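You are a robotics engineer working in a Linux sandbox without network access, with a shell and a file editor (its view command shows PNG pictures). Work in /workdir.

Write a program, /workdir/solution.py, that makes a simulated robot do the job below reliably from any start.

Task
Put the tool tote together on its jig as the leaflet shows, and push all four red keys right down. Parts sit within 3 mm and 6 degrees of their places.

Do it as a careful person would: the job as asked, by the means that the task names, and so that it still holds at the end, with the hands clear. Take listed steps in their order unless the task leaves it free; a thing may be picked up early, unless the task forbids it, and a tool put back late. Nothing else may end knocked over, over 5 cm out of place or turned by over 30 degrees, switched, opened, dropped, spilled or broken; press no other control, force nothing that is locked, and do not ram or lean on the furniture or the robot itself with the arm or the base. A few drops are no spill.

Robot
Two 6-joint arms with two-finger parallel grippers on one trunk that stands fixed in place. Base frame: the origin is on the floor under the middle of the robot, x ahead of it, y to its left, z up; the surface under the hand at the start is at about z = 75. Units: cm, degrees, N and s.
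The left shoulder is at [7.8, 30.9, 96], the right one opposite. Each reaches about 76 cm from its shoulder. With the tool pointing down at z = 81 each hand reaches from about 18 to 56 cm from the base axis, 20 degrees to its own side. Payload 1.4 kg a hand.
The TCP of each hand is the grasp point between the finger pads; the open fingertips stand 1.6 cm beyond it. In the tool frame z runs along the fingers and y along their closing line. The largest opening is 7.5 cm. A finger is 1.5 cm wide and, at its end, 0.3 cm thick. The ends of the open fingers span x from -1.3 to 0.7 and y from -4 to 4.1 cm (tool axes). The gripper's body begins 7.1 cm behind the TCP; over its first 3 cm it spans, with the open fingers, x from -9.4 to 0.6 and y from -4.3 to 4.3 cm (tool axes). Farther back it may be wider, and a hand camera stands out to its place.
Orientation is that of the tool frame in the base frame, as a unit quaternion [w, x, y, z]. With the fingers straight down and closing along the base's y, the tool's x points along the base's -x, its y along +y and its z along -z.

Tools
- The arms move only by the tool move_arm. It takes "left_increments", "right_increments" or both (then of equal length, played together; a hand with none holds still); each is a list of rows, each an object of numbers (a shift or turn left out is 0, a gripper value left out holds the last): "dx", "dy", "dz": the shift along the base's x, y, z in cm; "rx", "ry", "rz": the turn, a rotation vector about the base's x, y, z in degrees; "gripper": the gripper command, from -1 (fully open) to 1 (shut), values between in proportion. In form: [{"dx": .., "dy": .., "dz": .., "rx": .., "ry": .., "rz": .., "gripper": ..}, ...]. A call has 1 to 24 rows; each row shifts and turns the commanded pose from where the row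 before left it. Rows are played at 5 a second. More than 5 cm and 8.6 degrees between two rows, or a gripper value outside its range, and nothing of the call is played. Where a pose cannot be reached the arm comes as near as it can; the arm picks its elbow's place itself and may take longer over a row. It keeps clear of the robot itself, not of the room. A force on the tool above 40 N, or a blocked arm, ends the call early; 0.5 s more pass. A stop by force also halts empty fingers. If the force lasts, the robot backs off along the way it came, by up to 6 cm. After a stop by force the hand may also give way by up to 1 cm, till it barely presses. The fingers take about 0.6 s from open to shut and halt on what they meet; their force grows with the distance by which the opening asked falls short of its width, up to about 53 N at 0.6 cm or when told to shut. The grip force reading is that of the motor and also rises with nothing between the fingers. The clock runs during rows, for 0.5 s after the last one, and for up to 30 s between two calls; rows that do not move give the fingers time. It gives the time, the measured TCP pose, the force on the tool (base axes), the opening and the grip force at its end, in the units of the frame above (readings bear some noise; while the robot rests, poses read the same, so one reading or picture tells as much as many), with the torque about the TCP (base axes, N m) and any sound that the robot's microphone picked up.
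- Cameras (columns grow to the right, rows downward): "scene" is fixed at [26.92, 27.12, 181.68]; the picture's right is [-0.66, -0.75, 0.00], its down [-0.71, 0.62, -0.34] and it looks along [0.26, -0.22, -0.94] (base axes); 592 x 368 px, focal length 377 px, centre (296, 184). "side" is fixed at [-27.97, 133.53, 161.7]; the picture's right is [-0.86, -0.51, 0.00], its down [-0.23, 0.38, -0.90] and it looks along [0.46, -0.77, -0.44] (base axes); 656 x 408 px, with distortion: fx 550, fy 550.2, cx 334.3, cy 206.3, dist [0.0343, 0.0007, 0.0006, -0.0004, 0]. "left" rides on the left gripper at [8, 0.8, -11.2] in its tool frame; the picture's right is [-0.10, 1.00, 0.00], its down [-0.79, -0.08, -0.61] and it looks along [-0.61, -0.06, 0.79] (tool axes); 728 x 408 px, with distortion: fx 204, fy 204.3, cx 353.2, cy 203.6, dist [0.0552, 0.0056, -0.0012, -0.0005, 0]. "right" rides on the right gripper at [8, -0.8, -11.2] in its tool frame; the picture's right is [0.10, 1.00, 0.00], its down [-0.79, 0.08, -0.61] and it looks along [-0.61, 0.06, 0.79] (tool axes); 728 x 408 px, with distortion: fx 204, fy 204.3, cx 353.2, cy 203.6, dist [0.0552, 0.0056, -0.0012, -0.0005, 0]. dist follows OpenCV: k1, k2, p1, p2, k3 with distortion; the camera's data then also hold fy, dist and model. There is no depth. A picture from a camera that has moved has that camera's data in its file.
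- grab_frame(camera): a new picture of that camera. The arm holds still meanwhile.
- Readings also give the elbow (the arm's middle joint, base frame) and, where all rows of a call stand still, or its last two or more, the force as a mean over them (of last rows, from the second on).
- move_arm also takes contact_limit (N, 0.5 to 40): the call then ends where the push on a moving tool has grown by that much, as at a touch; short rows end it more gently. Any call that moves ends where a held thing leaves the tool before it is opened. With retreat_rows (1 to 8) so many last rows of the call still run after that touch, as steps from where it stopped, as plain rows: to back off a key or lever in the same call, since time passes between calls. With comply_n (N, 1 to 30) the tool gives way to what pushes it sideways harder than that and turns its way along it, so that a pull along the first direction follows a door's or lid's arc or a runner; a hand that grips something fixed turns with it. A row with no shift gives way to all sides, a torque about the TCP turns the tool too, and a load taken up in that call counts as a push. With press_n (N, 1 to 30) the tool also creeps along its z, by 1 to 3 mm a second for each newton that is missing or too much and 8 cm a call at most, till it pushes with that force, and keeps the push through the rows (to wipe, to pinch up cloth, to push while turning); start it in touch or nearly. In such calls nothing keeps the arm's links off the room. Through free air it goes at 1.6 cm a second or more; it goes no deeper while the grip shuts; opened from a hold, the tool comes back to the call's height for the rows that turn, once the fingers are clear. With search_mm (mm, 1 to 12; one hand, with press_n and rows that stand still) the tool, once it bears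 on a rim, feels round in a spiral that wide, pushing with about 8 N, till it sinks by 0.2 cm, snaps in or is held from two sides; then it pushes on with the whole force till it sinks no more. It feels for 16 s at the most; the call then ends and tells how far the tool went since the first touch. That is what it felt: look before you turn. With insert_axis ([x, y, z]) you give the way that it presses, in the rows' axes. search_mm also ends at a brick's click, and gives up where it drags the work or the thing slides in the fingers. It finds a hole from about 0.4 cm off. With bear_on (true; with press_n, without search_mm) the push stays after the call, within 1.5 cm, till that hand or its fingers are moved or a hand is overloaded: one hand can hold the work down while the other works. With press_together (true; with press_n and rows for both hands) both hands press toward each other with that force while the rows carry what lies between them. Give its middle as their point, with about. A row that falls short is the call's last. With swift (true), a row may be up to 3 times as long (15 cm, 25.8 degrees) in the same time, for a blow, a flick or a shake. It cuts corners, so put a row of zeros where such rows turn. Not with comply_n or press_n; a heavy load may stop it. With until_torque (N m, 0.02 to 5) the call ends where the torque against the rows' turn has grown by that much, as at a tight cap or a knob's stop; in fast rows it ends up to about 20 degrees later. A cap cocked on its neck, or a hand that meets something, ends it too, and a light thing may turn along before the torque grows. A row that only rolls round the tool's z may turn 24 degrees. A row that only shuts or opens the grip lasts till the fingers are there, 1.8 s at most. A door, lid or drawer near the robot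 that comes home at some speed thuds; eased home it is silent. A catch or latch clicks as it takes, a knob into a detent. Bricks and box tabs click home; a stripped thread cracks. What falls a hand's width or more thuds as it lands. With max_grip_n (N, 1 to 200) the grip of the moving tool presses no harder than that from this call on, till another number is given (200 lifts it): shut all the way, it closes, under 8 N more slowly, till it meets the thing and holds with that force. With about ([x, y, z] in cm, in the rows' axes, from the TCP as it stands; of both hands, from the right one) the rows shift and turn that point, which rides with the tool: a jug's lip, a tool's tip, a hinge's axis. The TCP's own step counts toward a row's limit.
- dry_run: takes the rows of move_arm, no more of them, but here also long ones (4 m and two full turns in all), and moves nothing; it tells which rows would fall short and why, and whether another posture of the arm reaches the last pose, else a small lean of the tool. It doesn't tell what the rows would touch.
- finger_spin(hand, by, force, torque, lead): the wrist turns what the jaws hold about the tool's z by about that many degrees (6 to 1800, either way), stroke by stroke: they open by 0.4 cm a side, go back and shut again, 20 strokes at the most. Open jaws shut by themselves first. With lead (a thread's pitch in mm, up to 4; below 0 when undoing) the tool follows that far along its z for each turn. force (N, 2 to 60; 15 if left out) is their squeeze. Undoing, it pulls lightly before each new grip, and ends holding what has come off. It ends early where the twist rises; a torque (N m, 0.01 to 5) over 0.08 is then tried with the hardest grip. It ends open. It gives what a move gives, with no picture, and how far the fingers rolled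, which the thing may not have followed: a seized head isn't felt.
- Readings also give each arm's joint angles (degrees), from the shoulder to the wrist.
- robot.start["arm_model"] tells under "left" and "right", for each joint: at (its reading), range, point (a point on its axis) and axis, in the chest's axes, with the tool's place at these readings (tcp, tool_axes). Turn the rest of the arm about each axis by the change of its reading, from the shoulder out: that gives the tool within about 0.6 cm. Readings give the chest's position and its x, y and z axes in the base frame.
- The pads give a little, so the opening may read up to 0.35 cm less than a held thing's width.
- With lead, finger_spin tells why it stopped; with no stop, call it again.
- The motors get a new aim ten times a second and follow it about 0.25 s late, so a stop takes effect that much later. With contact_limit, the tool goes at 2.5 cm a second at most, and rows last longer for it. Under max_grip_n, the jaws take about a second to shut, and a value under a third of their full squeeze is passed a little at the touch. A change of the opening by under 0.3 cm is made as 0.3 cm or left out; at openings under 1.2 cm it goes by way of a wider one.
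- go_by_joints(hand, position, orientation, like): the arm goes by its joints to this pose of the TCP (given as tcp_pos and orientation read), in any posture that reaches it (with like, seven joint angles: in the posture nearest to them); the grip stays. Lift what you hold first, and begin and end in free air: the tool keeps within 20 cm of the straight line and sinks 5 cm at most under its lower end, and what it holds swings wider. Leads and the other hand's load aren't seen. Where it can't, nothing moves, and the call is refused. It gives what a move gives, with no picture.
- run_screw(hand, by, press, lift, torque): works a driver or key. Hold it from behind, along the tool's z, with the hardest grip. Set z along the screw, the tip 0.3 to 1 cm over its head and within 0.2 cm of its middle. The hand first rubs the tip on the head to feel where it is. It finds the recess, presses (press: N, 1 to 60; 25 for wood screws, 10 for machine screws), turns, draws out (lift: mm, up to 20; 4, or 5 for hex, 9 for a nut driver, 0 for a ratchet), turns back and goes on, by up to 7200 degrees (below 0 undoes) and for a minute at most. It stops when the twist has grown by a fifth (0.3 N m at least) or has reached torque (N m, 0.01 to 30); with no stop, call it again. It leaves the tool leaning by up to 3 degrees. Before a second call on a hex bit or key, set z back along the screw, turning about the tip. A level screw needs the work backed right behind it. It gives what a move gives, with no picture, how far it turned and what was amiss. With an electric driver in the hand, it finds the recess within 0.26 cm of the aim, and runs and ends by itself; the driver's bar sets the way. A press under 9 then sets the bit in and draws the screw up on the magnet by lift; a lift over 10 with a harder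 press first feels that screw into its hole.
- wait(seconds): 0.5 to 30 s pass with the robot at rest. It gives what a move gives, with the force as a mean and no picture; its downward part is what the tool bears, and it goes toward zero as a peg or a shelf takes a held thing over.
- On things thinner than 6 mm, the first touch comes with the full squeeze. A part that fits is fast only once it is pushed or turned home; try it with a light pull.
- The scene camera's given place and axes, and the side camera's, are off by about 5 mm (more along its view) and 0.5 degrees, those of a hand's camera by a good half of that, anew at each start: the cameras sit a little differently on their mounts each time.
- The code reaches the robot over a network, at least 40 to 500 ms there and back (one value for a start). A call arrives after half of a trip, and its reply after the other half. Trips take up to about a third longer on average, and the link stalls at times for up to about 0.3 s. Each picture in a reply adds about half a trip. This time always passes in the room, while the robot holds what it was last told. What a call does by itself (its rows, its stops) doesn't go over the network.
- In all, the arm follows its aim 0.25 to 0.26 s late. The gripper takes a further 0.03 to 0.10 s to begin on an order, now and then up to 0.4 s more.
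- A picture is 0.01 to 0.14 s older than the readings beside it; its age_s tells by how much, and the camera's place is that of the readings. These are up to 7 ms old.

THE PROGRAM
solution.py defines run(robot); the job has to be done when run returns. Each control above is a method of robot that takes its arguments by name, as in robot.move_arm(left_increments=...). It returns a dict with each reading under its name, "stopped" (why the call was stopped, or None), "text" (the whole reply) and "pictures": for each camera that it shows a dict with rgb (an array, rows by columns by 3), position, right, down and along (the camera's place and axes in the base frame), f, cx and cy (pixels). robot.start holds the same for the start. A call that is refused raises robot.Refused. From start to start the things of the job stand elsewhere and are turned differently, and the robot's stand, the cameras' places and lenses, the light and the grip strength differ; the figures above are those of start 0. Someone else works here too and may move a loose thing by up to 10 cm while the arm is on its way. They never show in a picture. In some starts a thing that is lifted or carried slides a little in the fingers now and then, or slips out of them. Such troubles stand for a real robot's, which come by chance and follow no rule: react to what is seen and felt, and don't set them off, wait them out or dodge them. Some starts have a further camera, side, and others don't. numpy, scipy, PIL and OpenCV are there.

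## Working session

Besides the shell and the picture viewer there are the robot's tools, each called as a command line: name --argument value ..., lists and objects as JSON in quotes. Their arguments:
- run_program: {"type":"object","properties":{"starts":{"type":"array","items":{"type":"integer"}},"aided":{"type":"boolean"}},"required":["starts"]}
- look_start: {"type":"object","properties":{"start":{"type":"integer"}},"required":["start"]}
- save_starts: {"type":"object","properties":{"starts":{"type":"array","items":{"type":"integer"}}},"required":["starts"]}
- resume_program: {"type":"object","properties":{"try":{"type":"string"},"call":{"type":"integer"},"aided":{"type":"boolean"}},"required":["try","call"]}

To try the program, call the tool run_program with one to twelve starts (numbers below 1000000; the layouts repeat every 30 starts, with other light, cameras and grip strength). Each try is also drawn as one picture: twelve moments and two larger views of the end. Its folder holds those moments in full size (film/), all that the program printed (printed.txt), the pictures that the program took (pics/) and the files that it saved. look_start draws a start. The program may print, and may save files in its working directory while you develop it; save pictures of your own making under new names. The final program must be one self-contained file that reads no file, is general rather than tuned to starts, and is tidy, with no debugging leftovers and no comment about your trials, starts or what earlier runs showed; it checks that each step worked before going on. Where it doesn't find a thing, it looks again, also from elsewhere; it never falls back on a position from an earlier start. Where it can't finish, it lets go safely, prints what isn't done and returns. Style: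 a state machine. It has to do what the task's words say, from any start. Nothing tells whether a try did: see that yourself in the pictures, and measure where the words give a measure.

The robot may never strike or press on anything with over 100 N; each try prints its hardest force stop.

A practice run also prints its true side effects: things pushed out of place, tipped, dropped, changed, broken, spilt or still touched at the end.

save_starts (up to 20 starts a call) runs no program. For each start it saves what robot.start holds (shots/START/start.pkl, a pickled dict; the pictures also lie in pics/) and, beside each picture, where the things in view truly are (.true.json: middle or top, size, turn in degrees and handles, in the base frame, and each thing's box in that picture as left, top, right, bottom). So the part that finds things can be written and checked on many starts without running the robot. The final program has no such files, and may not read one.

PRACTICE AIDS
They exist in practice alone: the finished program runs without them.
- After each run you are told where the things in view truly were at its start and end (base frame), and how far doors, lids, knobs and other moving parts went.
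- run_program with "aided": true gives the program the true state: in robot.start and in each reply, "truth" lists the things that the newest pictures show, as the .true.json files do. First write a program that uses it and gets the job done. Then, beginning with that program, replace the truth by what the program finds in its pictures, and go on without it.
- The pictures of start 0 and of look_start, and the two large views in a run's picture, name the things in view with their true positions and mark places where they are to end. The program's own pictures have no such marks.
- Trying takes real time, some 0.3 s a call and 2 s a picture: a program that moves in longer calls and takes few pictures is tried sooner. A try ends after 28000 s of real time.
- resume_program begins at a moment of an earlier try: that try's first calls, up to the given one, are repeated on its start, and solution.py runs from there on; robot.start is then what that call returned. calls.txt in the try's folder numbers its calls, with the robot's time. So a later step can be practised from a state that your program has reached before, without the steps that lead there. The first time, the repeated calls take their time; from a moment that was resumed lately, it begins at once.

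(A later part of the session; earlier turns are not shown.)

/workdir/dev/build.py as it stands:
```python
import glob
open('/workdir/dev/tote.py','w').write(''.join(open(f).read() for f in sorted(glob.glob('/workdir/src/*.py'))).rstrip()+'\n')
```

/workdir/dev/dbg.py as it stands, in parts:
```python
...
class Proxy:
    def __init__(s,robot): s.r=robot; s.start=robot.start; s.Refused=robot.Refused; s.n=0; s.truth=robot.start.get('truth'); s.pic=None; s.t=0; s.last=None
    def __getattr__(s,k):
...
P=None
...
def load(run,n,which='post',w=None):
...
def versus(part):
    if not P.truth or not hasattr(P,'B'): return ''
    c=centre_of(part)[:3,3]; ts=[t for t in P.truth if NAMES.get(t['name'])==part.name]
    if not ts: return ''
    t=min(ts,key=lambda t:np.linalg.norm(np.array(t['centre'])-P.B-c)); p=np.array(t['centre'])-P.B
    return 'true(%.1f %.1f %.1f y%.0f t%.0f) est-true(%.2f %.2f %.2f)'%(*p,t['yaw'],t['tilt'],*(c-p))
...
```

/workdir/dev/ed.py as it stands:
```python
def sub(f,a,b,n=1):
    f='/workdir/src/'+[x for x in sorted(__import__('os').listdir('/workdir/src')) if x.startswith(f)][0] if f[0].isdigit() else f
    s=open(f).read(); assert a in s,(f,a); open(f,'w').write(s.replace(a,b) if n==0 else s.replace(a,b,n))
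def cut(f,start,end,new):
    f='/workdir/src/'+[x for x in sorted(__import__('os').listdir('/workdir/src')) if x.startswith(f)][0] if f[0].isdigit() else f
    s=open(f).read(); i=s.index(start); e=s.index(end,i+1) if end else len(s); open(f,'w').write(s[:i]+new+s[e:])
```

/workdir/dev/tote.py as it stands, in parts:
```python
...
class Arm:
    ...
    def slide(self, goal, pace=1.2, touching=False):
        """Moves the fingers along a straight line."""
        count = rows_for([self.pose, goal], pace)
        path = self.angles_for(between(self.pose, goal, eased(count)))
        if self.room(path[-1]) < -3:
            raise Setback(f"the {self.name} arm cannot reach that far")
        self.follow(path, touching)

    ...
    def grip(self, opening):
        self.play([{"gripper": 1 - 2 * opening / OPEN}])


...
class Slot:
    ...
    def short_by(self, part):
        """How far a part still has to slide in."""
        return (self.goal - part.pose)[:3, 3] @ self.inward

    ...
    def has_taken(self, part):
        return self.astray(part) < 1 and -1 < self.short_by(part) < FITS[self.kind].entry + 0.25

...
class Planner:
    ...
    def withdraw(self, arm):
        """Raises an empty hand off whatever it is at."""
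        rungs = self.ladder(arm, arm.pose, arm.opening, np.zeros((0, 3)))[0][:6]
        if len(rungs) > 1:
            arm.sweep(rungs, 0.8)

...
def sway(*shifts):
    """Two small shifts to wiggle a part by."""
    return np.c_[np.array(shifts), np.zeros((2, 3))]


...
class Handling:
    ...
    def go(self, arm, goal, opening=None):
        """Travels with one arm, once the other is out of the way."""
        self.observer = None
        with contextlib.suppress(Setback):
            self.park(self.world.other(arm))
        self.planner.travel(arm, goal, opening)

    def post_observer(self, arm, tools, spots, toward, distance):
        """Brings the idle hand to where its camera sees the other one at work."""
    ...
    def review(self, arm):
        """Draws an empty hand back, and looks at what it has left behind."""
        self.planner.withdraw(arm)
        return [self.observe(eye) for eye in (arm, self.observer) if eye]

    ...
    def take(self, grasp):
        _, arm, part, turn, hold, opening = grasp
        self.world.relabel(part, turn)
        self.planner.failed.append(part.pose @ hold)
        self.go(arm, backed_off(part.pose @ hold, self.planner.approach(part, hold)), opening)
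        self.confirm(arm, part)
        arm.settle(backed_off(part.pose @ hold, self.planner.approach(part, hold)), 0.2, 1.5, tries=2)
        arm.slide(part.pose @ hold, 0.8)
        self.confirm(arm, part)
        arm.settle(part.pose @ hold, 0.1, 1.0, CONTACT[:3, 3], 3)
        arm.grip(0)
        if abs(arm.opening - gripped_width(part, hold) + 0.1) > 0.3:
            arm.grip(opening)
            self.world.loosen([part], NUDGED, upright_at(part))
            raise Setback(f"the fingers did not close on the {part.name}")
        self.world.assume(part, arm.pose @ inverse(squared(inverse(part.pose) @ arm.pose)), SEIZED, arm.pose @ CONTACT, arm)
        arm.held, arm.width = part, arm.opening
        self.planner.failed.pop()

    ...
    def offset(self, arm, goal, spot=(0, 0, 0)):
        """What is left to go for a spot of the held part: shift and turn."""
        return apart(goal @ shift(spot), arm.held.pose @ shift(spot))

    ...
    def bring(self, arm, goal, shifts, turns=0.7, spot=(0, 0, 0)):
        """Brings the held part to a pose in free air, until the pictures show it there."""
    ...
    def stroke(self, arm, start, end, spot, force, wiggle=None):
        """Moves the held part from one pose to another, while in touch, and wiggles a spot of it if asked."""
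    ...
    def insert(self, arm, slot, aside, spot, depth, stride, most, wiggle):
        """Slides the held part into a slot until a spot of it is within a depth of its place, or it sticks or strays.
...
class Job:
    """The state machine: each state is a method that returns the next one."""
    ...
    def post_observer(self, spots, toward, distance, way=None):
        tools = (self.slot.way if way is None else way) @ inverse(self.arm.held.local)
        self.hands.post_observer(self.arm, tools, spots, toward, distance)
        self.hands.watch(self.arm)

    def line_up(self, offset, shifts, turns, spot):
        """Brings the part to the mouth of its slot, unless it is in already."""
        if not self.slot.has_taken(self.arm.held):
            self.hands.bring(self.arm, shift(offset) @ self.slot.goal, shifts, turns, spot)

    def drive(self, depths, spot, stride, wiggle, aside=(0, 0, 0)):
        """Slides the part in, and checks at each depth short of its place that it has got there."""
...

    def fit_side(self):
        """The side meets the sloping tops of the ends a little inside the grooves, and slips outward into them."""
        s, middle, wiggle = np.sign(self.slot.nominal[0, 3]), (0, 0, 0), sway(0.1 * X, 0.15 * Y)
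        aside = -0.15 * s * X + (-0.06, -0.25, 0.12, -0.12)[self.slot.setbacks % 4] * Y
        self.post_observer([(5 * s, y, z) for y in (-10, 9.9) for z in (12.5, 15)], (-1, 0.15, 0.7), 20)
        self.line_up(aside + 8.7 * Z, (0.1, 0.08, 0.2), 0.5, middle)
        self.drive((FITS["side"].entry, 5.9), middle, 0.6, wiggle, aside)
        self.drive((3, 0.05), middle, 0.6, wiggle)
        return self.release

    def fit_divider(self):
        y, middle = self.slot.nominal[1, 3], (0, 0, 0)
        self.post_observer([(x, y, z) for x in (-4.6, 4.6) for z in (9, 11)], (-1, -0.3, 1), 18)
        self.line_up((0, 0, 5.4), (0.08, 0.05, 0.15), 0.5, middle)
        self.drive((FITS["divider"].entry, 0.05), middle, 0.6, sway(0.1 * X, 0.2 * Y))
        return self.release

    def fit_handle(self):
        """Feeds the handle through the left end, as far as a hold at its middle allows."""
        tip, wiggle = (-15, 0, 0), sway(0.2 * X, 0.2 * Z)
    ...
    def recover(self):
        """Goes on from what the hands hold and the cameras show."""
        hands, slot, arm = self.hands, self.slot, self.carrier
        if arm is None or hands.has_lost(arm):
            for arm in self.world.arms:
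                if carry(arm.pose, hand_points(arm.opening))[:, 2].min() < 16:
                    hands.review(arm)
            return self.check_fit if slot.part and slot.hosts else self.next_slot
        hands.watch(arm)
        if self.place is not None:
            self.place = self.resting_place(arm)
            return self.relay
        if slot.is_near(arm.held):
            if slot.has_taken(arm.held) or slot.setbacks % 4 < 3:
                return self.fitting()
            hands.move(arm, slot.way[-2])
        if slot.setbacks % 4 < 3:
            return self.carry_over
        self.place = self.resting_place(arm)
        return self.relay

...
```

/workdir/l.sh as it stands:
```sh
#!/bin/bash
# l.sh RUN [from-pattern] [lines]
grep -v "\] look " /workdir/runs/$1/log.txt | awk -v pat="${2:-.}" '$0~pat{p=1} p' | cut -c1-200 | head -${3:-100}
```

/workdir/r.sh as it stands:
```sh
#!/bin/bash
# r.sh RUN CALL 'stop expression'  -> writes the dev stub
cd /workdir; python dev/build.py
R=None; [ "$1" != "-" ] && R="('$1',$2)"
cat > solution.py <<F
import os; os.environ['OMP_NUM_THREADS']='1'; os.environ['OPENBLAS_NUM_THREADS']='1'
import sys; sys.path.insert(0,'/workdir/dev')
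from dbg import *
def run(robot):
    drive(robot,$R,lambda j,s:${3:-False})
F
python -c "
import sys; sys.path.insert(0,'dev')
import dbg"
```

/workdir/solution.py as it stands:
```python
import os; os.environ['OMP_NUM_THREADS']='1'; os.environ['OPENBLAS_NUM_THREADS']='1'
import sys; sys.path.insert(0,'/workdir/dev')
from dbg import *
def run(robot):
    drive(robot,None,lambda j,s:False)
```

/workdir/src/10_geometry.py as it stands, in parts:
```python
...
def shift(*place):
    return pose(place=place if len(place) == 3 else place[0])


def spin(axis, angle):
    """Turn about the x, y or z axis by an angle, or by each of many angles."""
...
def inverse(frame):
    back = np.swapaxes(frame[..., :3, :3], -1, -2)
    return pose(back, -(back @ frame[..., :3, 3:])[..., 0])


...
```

```bash
cd /workdir && cat > dev/e4.py <<'E'
import sys; sys.path.insert(0,'/workdir/dev')
from ed import *
cut('80','    def fit_side(self):','    def fit_divider',
'''    def fit_side(self):
        """The side is laid against the sloping tops of the ends, and rubbed to and fro until it drops into both grooves."""
        hands, arm, slot, middle = self.hands, self.arm, self.slot, (0, 0, 0)
        s, wiggle = np.sign(slot.nominal[0, 3]), sway(0.1 * X, 0.15 * Y)
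        mouth, outward = 7.1 * Z, np.array([0.81 * s, 0, 0.58])
        self.post_observer([(5 * s, y, z) for y in (-10, 9.9) for z in (12.5, 15)], (-1, 0.15, 0.7), 20)
        if not slot.has_taken(arm.held):
            self.line_up(mouth + 1.3 * outward, (0.2, 0.08, 0.2), 0.5, middle)
            hands.stroke(arm, arm.held.pose, shift(mouth - 0.1 * s * X) @ slot.goal, middle, 0 * Z)
        for sweep in (0.2, 0.3, 0.45, 0.6):
            stands_out = max(-s * hands.offset(arm, slot.goal, (x, 0, 0))[0] for x in (-10, 10))
            if stands_out > 0.2 and slot.short_by(arm.held) > 6.5:
                on_slope = shift(mouth + 0.6 * outward) @ slot.goal
                hands.stroke(arm, on_slope, on_slope, middle, -(1.8 + 2 * sweep) * outward, sway(sweep * Y, 0 * Y))
        self.drive((FITS["side"].entry, 5.9), middle, 0.6, wiggle, -0.2 * s * X)
        self.drive((3, 0.05), middle, 0.6, wiggle)
        return self.release

''')
sub('80','''        arm.grip(0)
        arm.slide(shift(0, 0.3 * s, 1.5) @ tool)
''','''        arm.grip(0)
        hands.go(arm, shift(0, 0.3 * s, 2.2) @ tool)
''')
sub('80','''            return self.check_fit if slot.part and slot.hosts else self.next_slot
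''','''            if slot.part is None or not slot.hosts:
                return self.next_slot
            return self.seat_key if slot.kind == "key" and slot.setbacks < 4 else self.check_fit
''')
sub('70','''        self.planner.withdraw(arm)
        return [self.observe''','''        with contextlib.suppress(Setback):
            self.planner.withdraw(arm)
        return [self.observe''')
E
python dev/e4.py && ./r.sh 024_start1 295 "s=='fetch' and j.slot.kind=='divider'"
```

```text
(no output)
```

resume_program --try "024_start1" --call 295 --aided true

```text
start 1: the program crashed; ended at 416 s after 0 calls; force stops 0; side effects: tote side1 is still touched; picture: runs/025_start1/film.png
truly, at the start (base frame, cm): tote end middle [51.5, -24.2, 83.4], turned -90.0 degrees; tote handle middle [45.5, 39.0, 76.9], turned 0.0 degrees; tote end middle [51.5, 20.2, 83.4], turned 90.0 degrees; tenon key middle [29.9, 27.5, 76.8], turned 20.0 degrees; tote side middle [46.5, -32.0, 78.6], turned 0.0 degrees; tenon key middle [42.1, 24.4, 76.8], turned -148.0 degrees; tote side middle [46.5, -38.0, 78.6], turned 180.0 degrees; tenon key middle [28.0, 21.2, 76.8], turned -2.0 degrees; tote divider middle [51.5, 27.0, 78.5], turned 0.0 degrees; tenon key middle [36.8, 7.2, 76.8], turned 80.0 degrees; tote divider middle [51.5, 32.5, 78.5], turned 0.0 degrees
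truly, at the end (base frame, cm): tote end middle [46.4, -12.7, 83.4], turned -90.0 degrees; tote handle middle [45.5, 39.0, 76.9], turned 0.0 degrees; tote end middle [46.5, 8.7, 83.4], turned 90.0 degrees; tenon key middle [46.5, 10.2, 79.7], turned -90.0 degrees; tote side middle [46.5, -32.0, 78.6], turned 0.0 degrees; tenon key middle [42.1, 24.4, 76.8], turned -148.0 degrees; tote side middle [51.7, -1.9, 91.8], turned -90.0 degrees; tenon key middle [28.0, 21.2, 76.8], turned -2.0 degrees; tote divider middle [51.5, 27.0, 78.5], turned 0.0 degrees; tenon key middle [46.4, -14.1, 79.7], turned 90.0 degrees; tote divider middle [51.5, 32.5, 78.5], turned 0.0 degrees; tote bottom middle [46.5, -2.0, 78.7], turned -90.0 degrees; tool tote jig board middle [44.0, -2.0, 77.2], turned -90.0 degrees; tool tote leaflet middle [78.5, 18.0, 88.3], turned -73.0 degrees
Traceback (most recent call last):
  File "solution.py", line 5, in run
    drive(robot,('024_start1',295),lambda j,s:s=='fetch' and j.slot.kind=='divider')
    ~~~~~^^^^^^^^^^^^^^^^^^^^^^^^^^^^^^^^^^^^^^^^^^^^^^^^^^^^^^^^^^^^^^^^^^^^^^^^^^^
  File "/workdir/dev/dbg.py", line 110, in drive
    f2=Job(rb)
  File "/workdir/dev/tote.py", line 1805, in __init__
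    self.world.arms = [Arm(robot, "left", SAME, first), Arm(robot, "right", SAME, first + len(Arm.DOUBT))]
                       ~~~^^^^^^^^^^^^^^^^^^^^^^^^^^^^
  File "/workdir/dev/tote.py", line 525, in __init__
    self.lens = Lens(robot.start["pictures"][name])
                     ~~~~~~~~~~~~~~~~~~~~~~~^^^^^^
KeyError: 'left'
```

```bash
cd /workdir && python - <<'E'
import sys; sys.path.insert(0,'dev')
from ed import *
sub('/workdir/dev/dbg.py',"        f2=Job(rb)\n","        rb.start=dict(pickle.load(open('/workdir/shots/0/start.pkl','rb')),truth=rb.truth); rb.start['pictures'].pop('side',0); f2=Job(rb)\n")
E
./r.sh 024_start1 295 "s=='fetch' and j.slot.kind=='divider'"
```

```text
(no output)
```

resume_program --try "024_start1" --call 295 --aided true

```text
start 1: the program ran to its end; ended at 425 s after 6 calls; force stops 0; side effects: tote side1 is still touched; picture: runs/026_start1/film.png
truly, at the start (base frame, cm): tote end middle [51.5, -24.2, 83.4], turned -90.0 degrees; tote handle middle [45.5, 39.0, 76.9], turned 0.0 degrees; tote end middle [51.5, 20.2, 83.4], turned 90.0 degrees; tenon key middle [29.9, 27.5, 76.8], turned 20.0 degrees; tote side middle [46.5, -32.0, 78.6], turned 0.0 degrees; tenon key middle [42.1, 24.4, 76.8], turned -148.0 degrees; tote side middle [46.5, -38.0, 78.6], turned 180.0 degrees; tenon key middle [28.0, 21.2, 76.8], turned -2.0 degrees; tote divider middle [51.5, 27.0, 78.5], turned 0.0 degrees; tenon key middle [36.8, 7.2, 76.8], turned 80.0 degrees; tote divider middle [51.5, 32.5, 78.5], turned 0.0 degrees
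truly, at the end (base frame, cm): tote end middle [46.4, -12.7, 83.4], turned -90.0 degrees; tote handle middle [45.5, 39.0, 76.9], turned 0.0 degrees; tote end middle [46.5, 8.7, 83.4], turned 90.0 degrees; tenon key middle [46.5, 10.2, 79.7], turned -90.0 degrees; tote side middle [46.5, -32.0, 78.6], turned 0.0 degrees; tenon key middle [42.1, 24.4, 76.8], turned -148.0 degrees; tote side middle [51.6, -1.9, 91.7], turned -90.0 degrees; tenon key middle [28.0, 21.2, 76.8], turned -2.0 degrees; tote divider middle [51.5, 27.0, 78.5], turned 0.0 degrees; tenon key middle [46.4, -14.1, 79.7], turned 90.0 degrees; tote divider middle [51.5, 32.5, 78.5], turned 0.0 degrees; tote bottom middle [46.5, -2.0, 78.7], turned -90.0 degrees; tool tote jig board middle [44.0, -2.0, 77.2], turned -90.0 degrees; tool tote leaflet middle [78.5, 18.0, 88.3], turned -73.0 degrees
ir/dev/dbg.py", line 74, in g
    r=f(s,*a,**k); after(s,r,*a,**k); return r
                   ~~~~~^^^^^^^^^^^^
  File "/workdir/dev/dbg.py", line 83, in watch
    log(' watch',p.name,'at',d6(apart(p.pose,J.slot.goal)),'inhand',d6(apart(inverse(CONTACT)@p.local@getattr(P,'hold',inverse(p.local))@CONTACT,SAME)),versus(p))
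                                                                             ~~~~~~~~~~~~~~~~~~~~~~~~^~~~~~~~~~~~~~~~~~~~~~~~~~~~~~~~~~~
ValueError: matmul: Input operand 1 does not have enough dimensions (has 0, gufunc core with signature (n?,k),(k,m?)->(n?,m?) requires 1)
```

```bash
cd /workdir && python - <<'E'
import sys; sys.path.insert(0,'dev')
from ed import *
f='/workdir/dev/dbg.py'
sub(f,"s.pic=None; s.t=0;","s.pic=None; s.B=s.hold=s.job=None; s.t=0;")
sub(f,"getattr(P,'hold',inverse(p.local))","(inverse(p.local) if P.hold is None else P.hold)")
sub(f,"not hasattr(P,'B')","P.B is None")
E
./r.sh 024_start1 295 "s=='fetch' and j.slot.kind=='divider'"
```

```text
(no output)
```

resume_program --try "024_start1" --call 295 --aided true

```text
start 1: the program ran to its end; ended at 567 s after 105 calls; force stops 0; side effects: none; picture: runs/027_start1/film.png
truly, at the start (base frame, cm): tote end middle [51.5, -24.2, 83.4], turned -90.0 degrees; tote handle middle [45.5, 39.0, 76.9], turned 0.0 degrees; tote end middle [51.5, 20.2, 83.4], turned 90.0 degrees; tenon key middle [29.9, 27.5, 76.8], turned 20.0 degrees; tote side middle [46.5, -32.0, 78.6], turned 0.0 degrees; tenon key middle [42.1, 24.4, 76.8], turned -148.0 degrees; tote side middle [46.5, -38.0, 78.6], turned 180.0 degrees; tenon key middle [28.0, 21.2, 76.8], turned -2.0 degrees; tote divider middle [51.5, 27.0, 78.5], turned 0.0 degrees; tenon key middle [36.8, 7.2, 76.8], turned 80.0 degrees; tote divider middle [51.5, 32.5, 78.5], turned 0.0 degrees
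truly, at the end (base frame, cm): tote end middle [46.4, -12.8, 83.4], turned -90.0 degrees; tote handle middle [45.5, 39.0, 76.9], turned 0.0 degrees; tote end middle [46.5, 8.7, 83.4], turned 90.0 degrees; tenon key middle [46.5, 10.2, 79.7], turned -90.0 degrees; tote side middle [41.4, -2.1, 82.4], turned 90.0 degrees; tenon key middle [42.1, 24.4, 76.8], turned -148.0 degrees; tote side middle [51.4, -2.1, 82.4], turned -90.0 degrees; tenon key middle [28.0, 21.2, 76.8], turned -2.0 degrees; tote divider middle [51.5, 27.0, 78.5], turned 0.0 degrees; tote divider middle [51.5, 32.5, 78.5], turned 0.0 degrees; tote bottom middle [46.4, -2.0, 78.7], turned -90.0 degrees; tool tote jig board middle [44.0, -2.0, 77.2], turned -90.0 degrees; tool tote leaflet middle [78.5, 18.0, 88.3], turned -73.0 degrees
```

```bash
cd /workdir && ./l.sh 027_start1 "== fit_side far" 150 | grep -v "slide . *to" | cut -c1-175
```

```text
[295] == fit_side far side t=0
[299]  travel l (-8.45 0.87 25.26) miss (-0.07 -0.19 -0.08 | -0.0 -0.2 -0.0) room 3
[299]  observer (-19.65 1.64 32.47)
[300]  recapture left side False 0.62
[301]  watch side at (0.19 0.12 9.29 | 0.0 -0.4 0.3) inhand (0.00 -0.00 0.00 | 0.0 0.0 0.0) true(5.1 0.1 15.6 y-90 t0) est-true(0.06 0.04 -0.01)
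[303]  recapture left side False 0.61
[304]  watch side at (1.25 -0.02 8.10 | 0.4 -0.5 0.1) inhand (0.00 -0.00 0.00 | 0.0 0.0 0.0) true(6.2 0.0 14.4 y-90 t1) est-true(0.00 -0.03 -0.00)
[305]  stroke f [0. 0. 0.]  to (-0.10 0.00 7.10 | at (0.57 -0.05 7.32 | 0.4 -1.3 -0.3) F [ 3. -0. -0.]
[306]  stroke f [-1.8 -0.  -1.3] W to (0.49 0.00 7.45 |  at (0.31 0.01 7.28 | -0.1 0.5 0.1) F [ 8. -0.  1.]
[307]  stroke f [-1.9 -0.  -1.4] W to (0.49 0.00 7.45 |  at (0.32 -0.03 7.17 | -0.3 0.4 -0.1) F [1. 0. 2.]
[308]  stroke f [-2.2 -0.  -1.6] W to (0.49 0.00 7.45 |  at (0.31 -0.03 7.22 | -0.3 0.4 -0.1) F [8. 1. 2.]
[309]  stroke f [-2.4 -0.  -1.7] W to (0.49 0.00 7.45 |  at (0.23 -0.18 7.20 | -0.2 0.4 0.0) F [-2. -1.  0.]
[311]  watch side at (0.36 -0.24 7.24 | -0.2 0.1 0.3) inhand (0.00 -0.00 0.00 | 0.0 0.0 0.0) true(5.3 -0.2 13.5 y-90 t1) est-true(0.03 -0.03 0.04)
[312]  stroke f [-0. -0. -0.]  to (-0.20 0.00 6.64 | at (0.07 -0.12 6.41 | -0.0 -0.6 -0.3) F [ 0. -1. -1.]
[313]  stroke f [-0. -0. -0.]  to (-0.20 0.00 5.81 | at (0.10 -0.08 5.98 | -0.1 -0.5 -0.2) F [ 0. -1.  0.]
[314]  stroke f [-0. -0. -0.]  to (-0.20 0.00 5.75 | at (0.10 -0.07 5.98 | -0.1 -0.5 -0.2) F [1. 0. 0.]
[315]  stroke f [-0. -0. -1.] W to (-0.20 0.00 5.75 | at (0.10 -0.24 5.43 | -0.4 -0.7 -0.4) F [ 1. -2.  1.]
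[316]  recapture left side False 0.64
[317]  watch side at (0.04 -0.06 5.40 | -0.8 -0.5 -0.4) inhand (0.00 -0.00 0.00 | 0.0 0.0 0.0) true(4.9 -0.2 11.7 y-91 t1) est-true(0.07 0.15 0.00)
[318]  stroke f [-0. -0. -0.]  to (0.00 0.00 4.80 |  at (0.16 -0.13 4.87 | -0.0 -0.4 -0.2) F [ 0. -0.  1.]
[319]  stroke f [-0. -0. -0.]  to (0.00 0.00 4.27 |  at (0.13 -0.08 4.39 | 0.0 -0.6 -0.2) F [ 0. -0. -0.]
[320]  stroke f [-0. -0. -0.]  to (0.00 0.00 3.79 |  at (0.15 -0.01 3.91 | 0.3 -0.7 -0.1) F [-1. -0.  0.]
[321]  stroke f [-0. -0. -0.]  to (0.00 0.00 3.31 |  at (0.11 -0.01 3.32 | 0.0 -0.5 0.0) F [-1. -0.  1.]
[322]  stroke f [-0. -0. -0.]  to (0.00 0.00 2.85 |  at (0.13 -0.00 2.91 | 0.2 -0.3 0.0) F [-3. -0. -0.]
[323]  recapture left side False 0.63
[324]  watch side at (0.02 0.07 2.86 | -0.0 -0.2 0.1) inhand (0.00 -0.00 0.00 | 0.0 0.0 0.0) true(4.9 -0.1 9.2 y-91 t0) est-true(0.07 0.17 -0.04)
[325]  stroke f [-0. -0. -0.]  to (0.00 0.00 2.26 |  at (0.08 -0.00 2.21 | 0.2 -0.2 -0.3) F [-0. -0.  1.]
[326]  stroke f [-0. -0. -0.]  to (0.00 0.00 1.61 |  at (0.06 0.04 1.72 | 0.3 -0.5 -0.1) F [ 0. -0. -0.]
[327]  stroke f [-0. -0. -0.]  to (0.00 0.00 1.12 |  at (0.08 0.06 1.30 | 0.3 -0.4 0.2) F [ 2. -0. -1.]
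[328]  stroke f [-0. -0. -0.]  to (0.00 0.00 0.70 |  at (0.01 0.03 0.82 | 0.2 -0.2 0.0) F [ 1. -0.  1.]
[329]  stroke f [-0. -0. -0.]  to (0.00 0.00 0.22 |  at (0.05 -0.01 0.31 | 0.2 0.0 -0.0) F [0. 0. 1.]
[330]  stroke f [-0. -0. -0.]  to (0.00 0.00 -0.10 | at (0.03 0.10 0.06 | 0.3 -0.4 0.0) F [ 6. -1.  2.]
[331]  stroke f [-0. -0. -0.]  to (0.00 0.00 -0.10 | at (0.07 -0.03 0.05 | 0.1 -0.2 -0.1) F [-2. -0.  0.]
[333]  watch side at (0.03 0.00 0.00 | 0.1 -0.2 -0.1) inhand (0.00 -0.00 0.00 | 0.0 0.0 0.0) true(4.9 -0.1 6.3 y-91 t0) est-true(0.08 0.11 0.00)
[333] == release far side t=470
[334]  grip r 2.12 -> 2.13
[337] == check_fit far side t=474 (-0.03 -0.00 0.02 | -0.1 -0.0 -0.5) true(4.9 -0.1 6.3 y-91 t0) est-true(0.07 0.11 0.02)
[337] == next_slot far side t=474 (-0.03 -0.00 0.02 | -0.1 -0.0 -0.5) true(4.9 -0.1 6.3 y-91 t0) est-true(0.07 0.11 0.02)
[337] == fetch near side t=474
[340]  travel l (-23.19 53.11 27.39) miss (0.04 -0.01 0.17 | -0.3 0.1 -0.0) room 6
[344]  travel r (-2.22 -29.98 8.04) miss (0.09 -0.05 -0.07 | -0.0 0.5 0.2) room 45
[345]  confirm side (-0.02 -30.06 0.00) true(0.0 -30.0 2.5 y0 t0) est-true(-0.02 -0.03 0.00)
[348]  confirm side (-0.04 -30.04 0.00) true(0.0 -30.0 2.5 y0 t0) est-true(-0.04 -0.02 0.00)
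[349]  grip r 0 -> 0.92
[349]  took right side merit 1.00 open 3.2 []
[351]  watch side at (5.02 -30.05 -1.66 | -0.4 -0.4 -89.8) inhand (-0.05 -0.02 0.08 | 0.3 -0.1 0.1) true(0.0 -29.9 4.7 y0 t1) est-true(-0.02 -0.02 -0.06)
[351] == carry_over near side t=498
[355]  travel r (-5.07 -1.38 17.67) miss (-0.15 0.07 -0.02 | 0.1 -0.1 0.2) room 32
[355] == fit_side near side t=508
[358]  travel l (-20.13 9.70 21.83) miss (0.08 0.03 0.03 | 0.1 -0.1 -0.1) room 21
[358]  observer (-32.45 6.99 26.43)
[359]  recapture left side False 0.64
[360]  watch side at (0.14 0.09 9.13 | -0.3 0.1 -0.1) inhand (-0.08 -0.03 0.14 | 0.3 -0.1 0.2) true(-4.9 0.2 15.5 y90 t1) est-true(-0.02 -0.04 -0.07)
[363]  recapture left side False 0.61
[364]  watch side at (-1.00 -0.04 7.89 | -0.2 0.1 0.0) inhand (-0.10 -0.04 0.06 | 0.2 -0.1 0.2) true(-6.1 0.0 14.2 y90 t0) est-true(0.03 0.01 -0.01)
[365]  stroke f [0. 0. 0.]  to (0.10 0.00 7.10 |  at (0.05 0.09 7.44 | 0.3 0.0 0.1) F [-0.  0. -0.]
[366]  stroke f [-0. -0. -0.]  to (0.20 0.00 7.15 |  at (0.11 -0.06 7.10 | 0.1 -0.0 -0.0) F [-1.  0. -0.]
[367]  recapture left side False 0.61
[368]  watch side at (0.01 -0.01 6.98 | -0.2 0.2 -0.0) inhand (-0.07 -0.04 0.12 | 0.2 0.1 0.3) true(-5.1 0.0 13.3 y90 t0) est-true(0.06 0.04 -0.02)
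[369]  stroke f [-0. -0. -0.]  to (0.20 0.00 6.38 |  at (-0.03 -0.02 6.63 | 0.1 0.3 0.3) F [-1.  2. -0.]
[370]  stroke f [-0. -0. -0.]  to (0.20 0.00 6.03 |  at (0.04 -0.03 6.25 | -0.0 0.1 -0.2) F [-0. -0. -0.]
[371]  stroke f [-0. -0. -0.]  to (0.20 0.00 5.75 |  at (0.07 -0.04 5.93 | 0.3 0.0 0.1) F [-1. -0. -0.]
[372]  stroke f [-0. -0. -0.]  to (0.20 0.00 5.75 |  at (0.03 0.00 5.91 | 0.2 0.2 -0.1) F [-2. -1. -1.]
[373]  stroke f [-0. -0. -1.] W to (0.20 0.00 5.75 |  at (-0.01 -0.13 5.51 | -0.2 0.2 -0.1) F [ 1.  0. -0.]
[375]  watch side at (0.02 -0.16 5.56 | -0.4 0.1 -0.3) inhand (-0.06 -0.04 0.10 | 0.2 0.2 0.3) true(-5.0 -0.2 11.9 y90 t0) est-true(-0.02 0.07 -0.04)
[376]  stroke f [-0. -0. -0.]  to (0.00 0.00 4.96 |  at (-0.01 0.02 5.05 | 0.1 -0.2 0.1) F [ 2.  2. -0.]
[377]  stroke f [-0. -0. -0.]  to (0.00 0.00 4.45 |  at (-0.01 0.04 4.68 | 0.2 -0.2 0.0) F [ 0. -0. -1.]
[378]  stroke f [-0. -0. -0.]  to (0.00 0.00 4.08 |  at (-0.00 0.03 4.33 | 0.1 -0.1 -0.0) F [-0.  0.  1.]
[379]  stroke f [-0. -0. -0.]  to (0.00 0.00 3.73 |  at (-0.04 0.05 4.00 | 0.1 -0.3 0.0) F [-0. -1.  1.]
[380]  stroke f [-0. -0. -0.]  to (0.00 0.00 3.40 |  at (0.03 -0.00 3.51 | 0.3 -0.4 -0.1) F [-4. -1. -0.]
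[381]  stroke f [-0. -0. -0.]  to (0.00 0.00 2.91 |  at (-0.01 0.07 3.09 | 0.3 -0.4 -0.1) F [ 0. -0.  0.]
[382]  stroke f [-0. -0. -0.]  to (0.00 0.00 2.85 |  at (0.01 0.08 3.11 | 0.2 -0.3 -0.1) F [-2. -0. -1.]
[383]  stroke f [-0. -0. -1.] W to (0.00 0.00 2.85 |  at (0.02 -0.14 2.72 | -0.2 -0.1 -0.1) F [-1. -0. -1.]
[384]  recapture left side False 0.52
[385]  watch side at (-0.00 -0.16 2.72 | -0.2 -0.2 -0.2) inhand (-0.05 -0.04 0.12 | 0.2 0.3 0.3) true(-5.1 -0.1 9.1 y90 t0) est-true(0.05 -0.02 -0.08)
[386]  stroke f [-0. -0. -0.]  to (0.00 0.00 2.12 |  at (0.10 -0.03 2.33 | 0.3 -0.4 -0.1) F [-3. -1. -0.]
[387]  stroke f [-0. -0. -0.]  to (0.00 0.00 1.73 |  at (0.01 0.10 2.09 | 0.4 -0.5 -0.0) F [1. 0. 1.]
[388]  stroke f [-0. -0. -0.]  to (0.00 0.00 1.49 |  at (0.01 0.06 1.80 | 0.3 -0.2 0.1) F [ 0.  0. -1.]
[389]  stroke f [-0. -0. -0.]  to (0.00 0.00 1.20 |  at (-0.03 0.05 1.63 | 0.2 -0.2 0.1) F [-0.  0. -0.]
[390]  stroke f [-0. -0. -1.] W to (0.00 0.00 1.03 |  at (-0.10 -0.08 0.87 | -0.3 -0.2 -0.0) F [-7. -4. -0.]
[391]  stroke f [-0. -0. -0.]  to (0.00 0.00 0.27 |  at (0.03 0.02 0.47 | 0.4 -0.4 -0.1) F [0. 0. 1.]
[392]  stroke f [-0. -0. -0.]  to (0.00 0.00 -0.10 | at (-0.01 0.06 0.21 | 0.4 -0.4 -0.0) F [-2. -1.  0.]
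[393]  stroke f [-0. -0. -0.]  to (0.00 0.00 -0.10 | at (-0.01 0.00 0.14 | 0.2 -0.0 -0.0) F [-1. -0. -0.]
[394]  stroke f [-0. -0. -1.] W to (0.00 0.00 -0.10 | at (-0.05 -0.11 -0.03 | -0.2 -0.3 -0.1) F [-0. -1. -1.]
[396]  watch side at (0.01 -0.17 -0.09 | -0.2 -0.4 0.0) inhand (-0.04 -0.04 0.13 | 0.3 0.3 0.2) true(-5.1 -0.1 6.3 y90 t0) est-true(0.04 -0.00 -0.09)
[396] == release near side t=563
[397]  grip r 2.12 -> 2.13
[400] == check_fit near side t=566 (-0.03 0.06 -0.10 | 0.2 0.2 -0.2) true(-5.1 -0.1 6.3 y90 t0) est-true(0.08 0.15 -0.10)
[400] == next_slot near side t=566 (-0.03 0.06 -0.10 | 0.2 0.2 -0.2) true(-5.1 -0.1 6.3 y90 t0) est-true(0.08 0.15 -0.10)
[400] == fetch right divider t=566
```

```bash
cd /workdir && cat dev/ov.py; python dev/ov.py 027_start1 310r,5,10.3,12,6 310,5,10.3,12,6 310r,5,-10.3,12,6 310,5,-10.3,12,6
```

```text
"""ov.py run n[,scale (centred on held part)|,x,y,scale|,X,Y,Z,scale] ...  -> v/a.png   (n: call number; suffix r = raw, p = before the fit)"""
import sys; sys.path.insert(0,'/workdir/dev')
from dbg import *
import glob
run=glob.glob('/workdir/runs/'+sys.argv[1]+'*')[0]; ims=[]; W,H=728,408
for a in sys.argv[2:]:
    q=a.split(','); n=int(q[0].rstrip('rp')); have=sorted(int(f[-8:-4]) for f in glob.glob(run+'/L/0*.pkl')+glob.glob(run+'/L/1*.pkl')); n=max([h for h in have if h<=n] or have[:1])
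    w,arm,v,d=load(run,n,'pre' if 'p' in q[0] else 'post')
    if len(q) in (2,5):
        c=centre_of([a.held for a in w.arms if a.held][0])[None,:3,3] if len(q)==2 else np.array([[float(t) for t in q[1:4]]])
        x,y=np.array([727,407])-v.project(c)[0]; sc=float(q[-1])
    else: x,y,sc=[float(t) for t in q[1:]] if len(q)>1 else (363.5,203.5,1)
    M=np.array([[-sc,0,W/2-.5+sc*(727-x)],[0,-sc,H/2-.5+sc*(407-y)]],float)
    im=cv2.warpAffine(np.ascontiguousarray((255*(v.rgb[:,:,::-1]/255.)**.7).astype(np.uint8)),M,(W,H),flags=cv2.INTER_CUBIC)
    if 'r' not in q[0]:
        so=w.solids(arm); wh,k,X_,u,nn=v.edges(so,range(len(so)-1))
        for p,i in zip((u@M[:,:2].T+M[:,2]).round().astype(int),wh):
            c=(0,255,0) if i>=len(w.fixed) else (255,255,0)
            if sc>1.5: cv2.circle(im,tuple(map(int,p)),1,c,-1)
            elif 0<=p[0]<W and 0<=p[1]<H: im[p[1],p[0]]=c
    cv2.putText(im,f'{n} {arm.name}',(5,15),0,0.5,(0,255,255),1); ims.append(im)
if len(ims)>1 and len(ims)%2: ims.append(ims[0]*0)
cv2.imwrite('/workdir/v/a.png',np.vstack([np.hstack(ims[i:i+2]) for i in range(0,len(ims),2)]))
```

View /workdir/v/a.png

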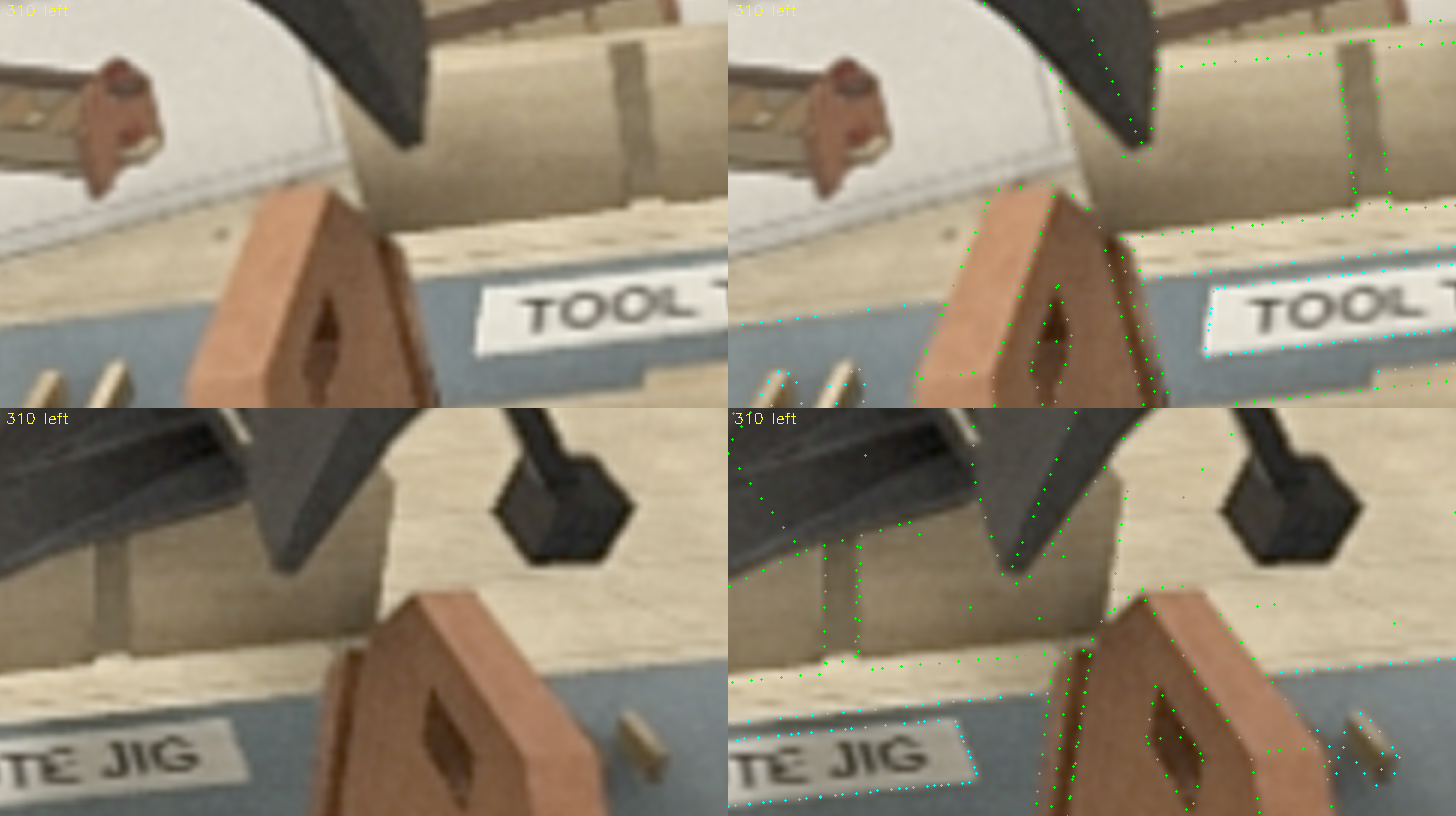

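```bash
cd /workdir && cat > dev/e5.py <<'E'
import sys; sys.path.insert(0,'/workdir/dev')
from ed import *
cut('80','    def fit_side(self):','    def fit_divider',
'''    def fit_side(self):
        """The side meets the sloping tops of the ends a little inside the grooves, and slips outward into them.

        If it rides on down a slope instead, it is lifted and set in again a little farther along."""
        hands, arm, slot, middle = self.hands, self.arm, self.slot, (0, 0, 0)
        s, wiggle = np.sign(slot.nominal[0, 3]), sway(0.1 * X, 0.15 * Y)
        self.post_observer([(5 * s, y, z) for y in (-10, 9.9) for z in (12.5, 15)], (-1, 0.15, 0.7), 20)
        for y in (-0.1, -0.2, 0, -0.3, 0.1, -0.15, 0.2):
            stands_out = max(-s * hands.offset(arm, slot.goal, (x, 0, 0))[0] for x in (-10, 10))
            if slot.has_taken(arm.held) and (stands_out < 0.3 or slot.short_by(arm.held) < 6):
                break
            hands.bring(arm, shift(-0.15 * s, y, 8.7) @ slot.goal, (0.12, 0.07, 0.2), 0.5)
            hands.stroke(arm, arm.held.pose, shift(-0.25 * s, y, 6.7) @ slot.goal, middle, 0 * Z)
        self.drive([5.9], middle, 0.6, wiggle, -0.2 * s * X)
        self.drive((3, 0.05), middle, 0.8, wiggle)
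        return self.release

''')
E
python dev/e5.py && ./r.sh 024_start1 295 "s=='fetch' and j.slot.kind=='divider'"
```

```text
(no output)
```

resume_program --try "024_start1" --call 295 --aided true

```text
start 1: the program ran to its end; ended at 569 s after 126 calls; force stops 0; side effects: none; picture: runs/028_start1/film.png
truly, at the start (base frame, cm): tote end middle [51.5, -24.2, 83.4], turned -90.0 degrees; tote handle middle [45.5, 39.0, 76.9], turned 0.0 degrees; tote end middle [51.5, 20.2, 83.4], turned 90.0 degrees; tenon key middle [29.9, 27.5, 76.8], turned 20.0 degrees; tote side middle [46.5, -32.0, 78.6], turned 0.0 degrees; tenon key middle [42.1, 24.4, 76.8], turned -148.0 degrees; tote side middle [46.5, -38.0, 78.6], turned 180.0 degrees; tenon key middle [28.0, 21.2, 76.8], turned -2.0 degrees; tote divider middle [51.5, 27.0, 78.5], turned 0.0 degrees; tenon key middle [36.8, 7.2, 76.8], turned 80.0 degrees; tote divider middle [51.5, 32.5, 78.5], turned 0.0 degrees
truly, at the end (base frame, cm): tote end middle [46.4, -12.7, 83.4], turned -90.0 degrees; tote handle middle [45.5, 39.0, 76.9], turned 0.0 degrees; tote end middle [46.5, 8.8, 83.4], turned 90.0 degrees; tenon key middle [46.5, 10.2, 79.7], turned -90.0 degrees; tote side middle [41.5, -2.0, 82.4], turned 90.0 degrees; tenon key middle [42.1, 24.4, 76.8], turned -148.0 degrees; tote side middle [51.4, -2.0, 82.4], turned -90.0 degrees; tenon key middle [28.0, 21.2, 76.8], turned -2.0 degrees; tote divider middle [51.5, 27.0, 78.5], turned 0.0 degrees; tote divider middle [51.5, 32.5, 78.5], turned 0.0 degrees; tote bottom middle [46.4, -2.0, 78.7], turned -90.0 degrees; tool tote jig board middle [44.0, -2.0, 77.2], turned -90.0 degrees; tool tote leaflet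 middle [78.5, 18.0, 88.3], turned -73.0 degrees
```

```bash
cd /workdir && ./l.sh 028_start1 "== fit_side far" 150 | grep  "== \|6.70\|watch" | cut -c1-175
```

```text
[295] == fit_side far side t=0
[301]  watch side at (0.19 0.12 9.28 | 0.0 -0.4 0.3) inhand (0.00 -0.00 0.00 | 0.0 0.0 0.0) true(5.1 0.1 15.6 y-90 t0) est-true(0.06 0.03 -0.02)
[307]  watch side at (0.02 -0.04 8.81 | 0.5 -0.5 -0.2) inhand (0.00 -0.00 0.00 | 0.0 0.0 0.0) true(4.9 -0.1 15.1 y-91 t1) est-true(0.08 0.07 0.01)
[312]  watch side at (-0.15 -0.10 8.62 | 0.1 -0.0 -0.1) inhand (0.00 -0.00 0.00 | 0.0 0.0 0.0) true(4.8 -0.1 14.9 y-90 t0) est-true(0.02 0.04 0.02)
[313]  stroke f [0. 0. 0.]  to (-0.25 -0.10 6.70  at (0.26 0.20 7.55 | 0.6 -1.7 0.3) F [0. 0. 1.]
[317]  watch side at (-0.23 -0.18 8.83 | -0.2 -0.2 0.2) inhand (0.00 -0.00 0.00 | 0.0 0.0 0.0) true(4.7 -0.2 15.2 y-90 t0) est-true(0.01 0.08 -0.07)
[318]  stroke f [0. 0. 0.]  to (-0.25 -0.20 6.70  at (0.47 -0.12 7.39 | 0.5 -1.7 0.0) F [-0. -1.  2.]
[322]  watch side at (-0.08 -0.01 8.64 | -0.2 -0.3 -0.1) inhand (0.00 -0.00 0.00 | 0.0 0.0 0.0) true(4.8 0.0 15.0 y-90 t0) est-true(0.05 0.07 -0.06)
[323]  stroke f [0. 0. 0.]  to (-0.25 0.00 6.70 | at (0.29 0.34 7.51 | 0.5 -1.5 0.2) F [0. 1. 1.]
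[327]  watch side at (-0.17 -0.31 8.63 | 0.0 0.1 0.1) inhand (0.00 -0.00 0.00 | 0.0 0.0 0.0) true(4.7 -0.3 15.0 y-90 t1) est-true(0.07 0.07 -0.07)
[328]  stroke f [0. 0. 0.]  to (-0.25 -0.30 6.70  at (0.37 -0.15 7.52 | 0.6 -2.1 0.2) F [ 2. -0.  0.]
[331]  watch side at (-0.04 -0.04 8.56 | -0.2 -0.0 -0.2) inhand (0.00 -0.00 0.00 | 0.0 0.0 0.0) true(4.8 0.0 14.9 y-90 t0) est-true(0.09 0.05 -0.04)
[334]  watch side at (-0.20 0.14 8.79 | 0.3 0.3 -0.1) inhand (0.00 -0.00 0.00 | 0.0 0.0 0.0) true(4.7 0.1 15.1 y-90 t1) est-true(0.05 0.11 -0.01)
[335]  stroke f [0. 0. 0.]  to (-0.25 0.10 6.70 | at (0.40 0.29 7.45 | 0.7 -2.2 0.5) F [-2.  0. -1.]
[338]  watch side at (-0.28 -0.16 8.82 | -0.7 -0.2 0.1) inhand (0.00 -0.00 0.00 | 0.0 0.0 0.0) true(4.6 -0.1 15.1 y-90 t0) est-true(0.05 0.06 0.02)
[339]  slide r  to (4.77 -0.82 16.70) miss (-0.12 0.12 -0.35 | -0.3 0.1 0.2) F [-0.  1.  1.]
[340]  slide r  to (4.77 -0.82 16.70) miss (-0.02 0.03 -0.07 | 0.1 0.1 -0.0) F [-0. -0.  0.]
[342]  watch side at (-0.11 -0.21 8.61 | 0.2 -0.0 0.0) inhand (0.00 -0.00 0.00 | 0.0 0.0 0.0) true(4.8 -0.2 15.0 y-90 t1) est-true(0.02 0.08 -0.09)
[343]  stroke f [0. 0. 0.]  to (-0.25 -0.15 6.70  at (0.03 -0.06 6.95 | 0.5 -0.7 -0.0) F [ 1. -1.  0.]
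[347]  watch side at (0.04 0.14 5.75 | 0.1 -0.7 -0.1) inhand (0.00 -0.00 0.00 | 0.0 0.0 0.0) true(4.9 0.2 12.1 y-90 t1) est-true(0.03 0.09 -0.05)
[353]  watch side at (0.02 0.13 2.85 | 0.4 -0.3 -0.1) inhand (0.00 -0.00 0.00 | 0.0 0.0 0.0) true(4.9 0.1 9.2 y-90 t1) est-true(0.05 0.15 -0.05)
[360]  watch side at (0.06 0.03 0.03 | 0.3 -0.3 -0.2) inhand (0.00 -0.00 0.00 | 0.0 0.0 0.0) true(4.9 0.0 6.3 y-90 t0) est-true(0.10 0.14 0.03)
[360] == release far side t=486
[364] == check_fit far side t=490 (-0.02 0.14 0.02 | -0.0 -0.0 -0.3) true(4.9 0.0 6.3 y-90 t0) est-true(0.08 0.14 0.02)
[364] == next_slot far side t=490 (-0.02 0.14 0.02 | -0.0 -0.0 -0.3) true(4.9 0.0 6.3 y-90 t0) est-true(0.08 0.14 0.02)
[364] == fetch near side t=490
[380]  watch side at (4.95 -30.24 -1.73 | -0.3 -0.8 -90.0) inhand (0.06 -0.02 -0.01 | 0.2 -0.4 0.4) true(-0.1 -30.0 4.6 y0 t1) est-true(-0.01 -0.05 -0.03)
[380] == carry_over near side t=516
[384] == fit_side near side t=526
[389]  watch side at (-0.11 0.22 9.08 | -0.5 -0.0 0.3) inhand (-0.06 -0.04 0.06 | 0.1 0.2 0.1) true(-5.2 0.2 15.4 y90 t0) est-true(0.02 0.13 -0.02)
[394]  watch side at (0.21 -0.18 8.70 | -0.3 0.1 -0.1) inhand (-0.05 -0.05 0.01 | 0.1 0.6 0.0) true(-4.9 -0.1 15.0 y90 t0) est-true(0.05 0.02 -0.00)
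[398]  watch side at (0.01 -0.02 8.72 | 0.2 0.2 0.2) inhand (-0.05 -0.05 0.05 | 0.1 0.5 0.1) true(-5.1 0.0 15.0 y90 t1) est-true(0.05 0.05 0.02)
[399]  stroke f [0. 0. 0.]  to (0.25 -0.10 6.70 | at (0.08 -0.07 6.82 | 0.2 0.4 -0.0) F [-0.  0. -0.]
[403]  watch side at (0.04 -0.00 5.92 | 0.2 0.3 -0.1) inhand (-0.01 -0.05 0.01 | 0.1 0.2 0.2) true(-5.0 0.0 12.2 y90 t0) est-true(0.01 0.05 0.02)
[410]  watch side at (0.01 -0.04 2.91 | 0.0 -0.2 -0.1) inhand (0.03 -0.04 0.01 | 0.2 0.3 0.1) true(-5.0 0.0 9.2 y90 t0) est-true(-0.03 0.03 0.01)
[417]  watch side at (0.06 0.04 0.06 | 0.3 -0.3 0.0) inhand (0.03 -0.04 -0.01 | 0.2 0.1 -0.0) true(-5.0 0.0 6.4 y90 t0) est-true(0.02 0.10 -0.04)
[417] == release near side t=564
[421] == check_fit near side t=568 (0.01 0.08 -0.01 | 0.0 0.6 0.0) true(-5.0 0.0 6.3 y90 t0) est-true(0.03 0.08 -0.02)
[421] == next_slot near side t=568 (0.01 0.08 -0.01 | 0.0 0.6 0.0) true(-5.0 0.0 6.3 y90 t0) est-true(0.03 0.08 -0.02)
[421] == fetch right divider t=568
```

```bash
cd /workdir && cat > dev/e6.py <<'E'
import sys; sys.path.insert(0,'/workdir/dev')
from ed import *
cut('80','    def fit_side(self):','    def fit_divider',
'''    def fit_side(self):
        """The side is lowered askew into the open top of the left groove, and pushed against that groove's floor.

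        That leaves room to swing it into the right one."""
        hands, arm, slot, middle = self.hands, self.arm, self.slot, (0, 0, 0)
        s, wiggle = np.sign(slot.nominal[0, 3]), sway(0.1 * X, 0.15 * Y)
        self.post_observer([(5 * s, y, z) for y in (-10, 9.9) for z in (12.5, 15)], (-1, 0.15, 0.7), 20)
        for y in (0.25, 0.35, 0.18, 0.45):
            stands_out = max(-s * hands.offset(arm, slot.goal, (x, 0, 0))[0] for x in (-10, 10))
            if slot.has_taken(arm.held) and (stands_out < 0.3 or slot.short_by(arm.held) < 6):
                break
            askew = shift(0.75 * s, 0, 0) @ slot.goal @ spin("z", 3.2 * s * DEG)
            hands.bring(arm, shift(0, -y, 8.7) @ askew, (0.12, 0.1, 0.25), 0.6)
            way = [arm.held.pose, shift(0, -y, 7.0) @ askew, shift(0, y, 7.0) @ askew,
                   shift(-0.2 * s, y, 7.0) @ slot.goal, shift(-0.2 * s, y / 2, 6.5) @ slot.goal]
            for start, end in zip(way, way[1:]):
                hands.stroke(arm, start, end, middle, 0 * Z)
        self.drive([5.9], middle, 0.6, wiggle, -0.15 * s * X)
        self.drive((3, 0.05), middle, 0.8, wiggle)
        return self.release

''')
E
python dev/e6.py && ./r.sh 024_start1 295 "s=='fetch' and j.slot.kind=='divider'"
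```

```text
(no output)
```

resume_program --try "024_start1" --call 295 --aided true

```text
start 1: the program ran to its end; ended at 568 s after 107 calls; force stops 0; side effects: none; picture: runs/029_start1/film.png
truly, at the start (base frame, cm): tote end middle [51.5, -24.2, 83.4], turned -90.0 degrees; tote handle middle [45.5, 39.0, 76.9], turned 0.0 degrees; tote end middle [51.5, 20.2, 83.4], turned 90.0 degrees; tenon key middle [29.9, 27.5, 76.8], turned 20.0 degrees; tote side middle [46.5, -32.0, 78.6], turned 0.0 degrees; tenon key middle [42.1, 24.4, 76.8], turned -148.0 degrees; tote side middle [46.5, -38.0, 78.6], turned 180.0 degrees; tenon key middle [28.0, 21.2, 76.8], turned -2.0 degrees; tote divider middle [51.5, 27.0, 78.5], turned 0.0 degrees; tenon key middle [36.8, 7.2, 76.8], turned 80.0 degrees; tote divider middle [51.5, 32.5, 78.5], turned 0.0 degrees
truly, at the end (base frame, cm): tote end middle [46.4, -12.8, 83.4], turned -90.0 degrees; tote handle middle [45.5, 39.0, 76.9], turned 0.0 degrees; tote end middle [46.5, 8.7, 83.4], turned 90.0 degrees; tenon key middle [46.5, 10.2, 79.7], turned -90.0 degrees; tote side middle [41.4, -2.1, 82.4], turned 90.0 degrees; tenon key middle [42.1, 24.4, 76.8], turned -148.0 degrees; tote side middle [51.5, -2.0, 82.4], turned -90.0 degrees; tenon key middle [28.0, 21.2, 76.8], turned -2.0 degrees; tote divider middle [51.5, 27.0, 78.5], turned 0.0 degrees; tote divider middle [51.5, 32.5, 78.5], turned 0.0 degrees; tote bottom middle [46.4, -2.0, 78.7], turned -90.0 degrees; tool tote jig board middle [44.0, -2.0, 77.2], turned -90.0 degrees; tool tote leaflet middle [78.5, 18.0, 88.3], turned -73.0 degrees
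```

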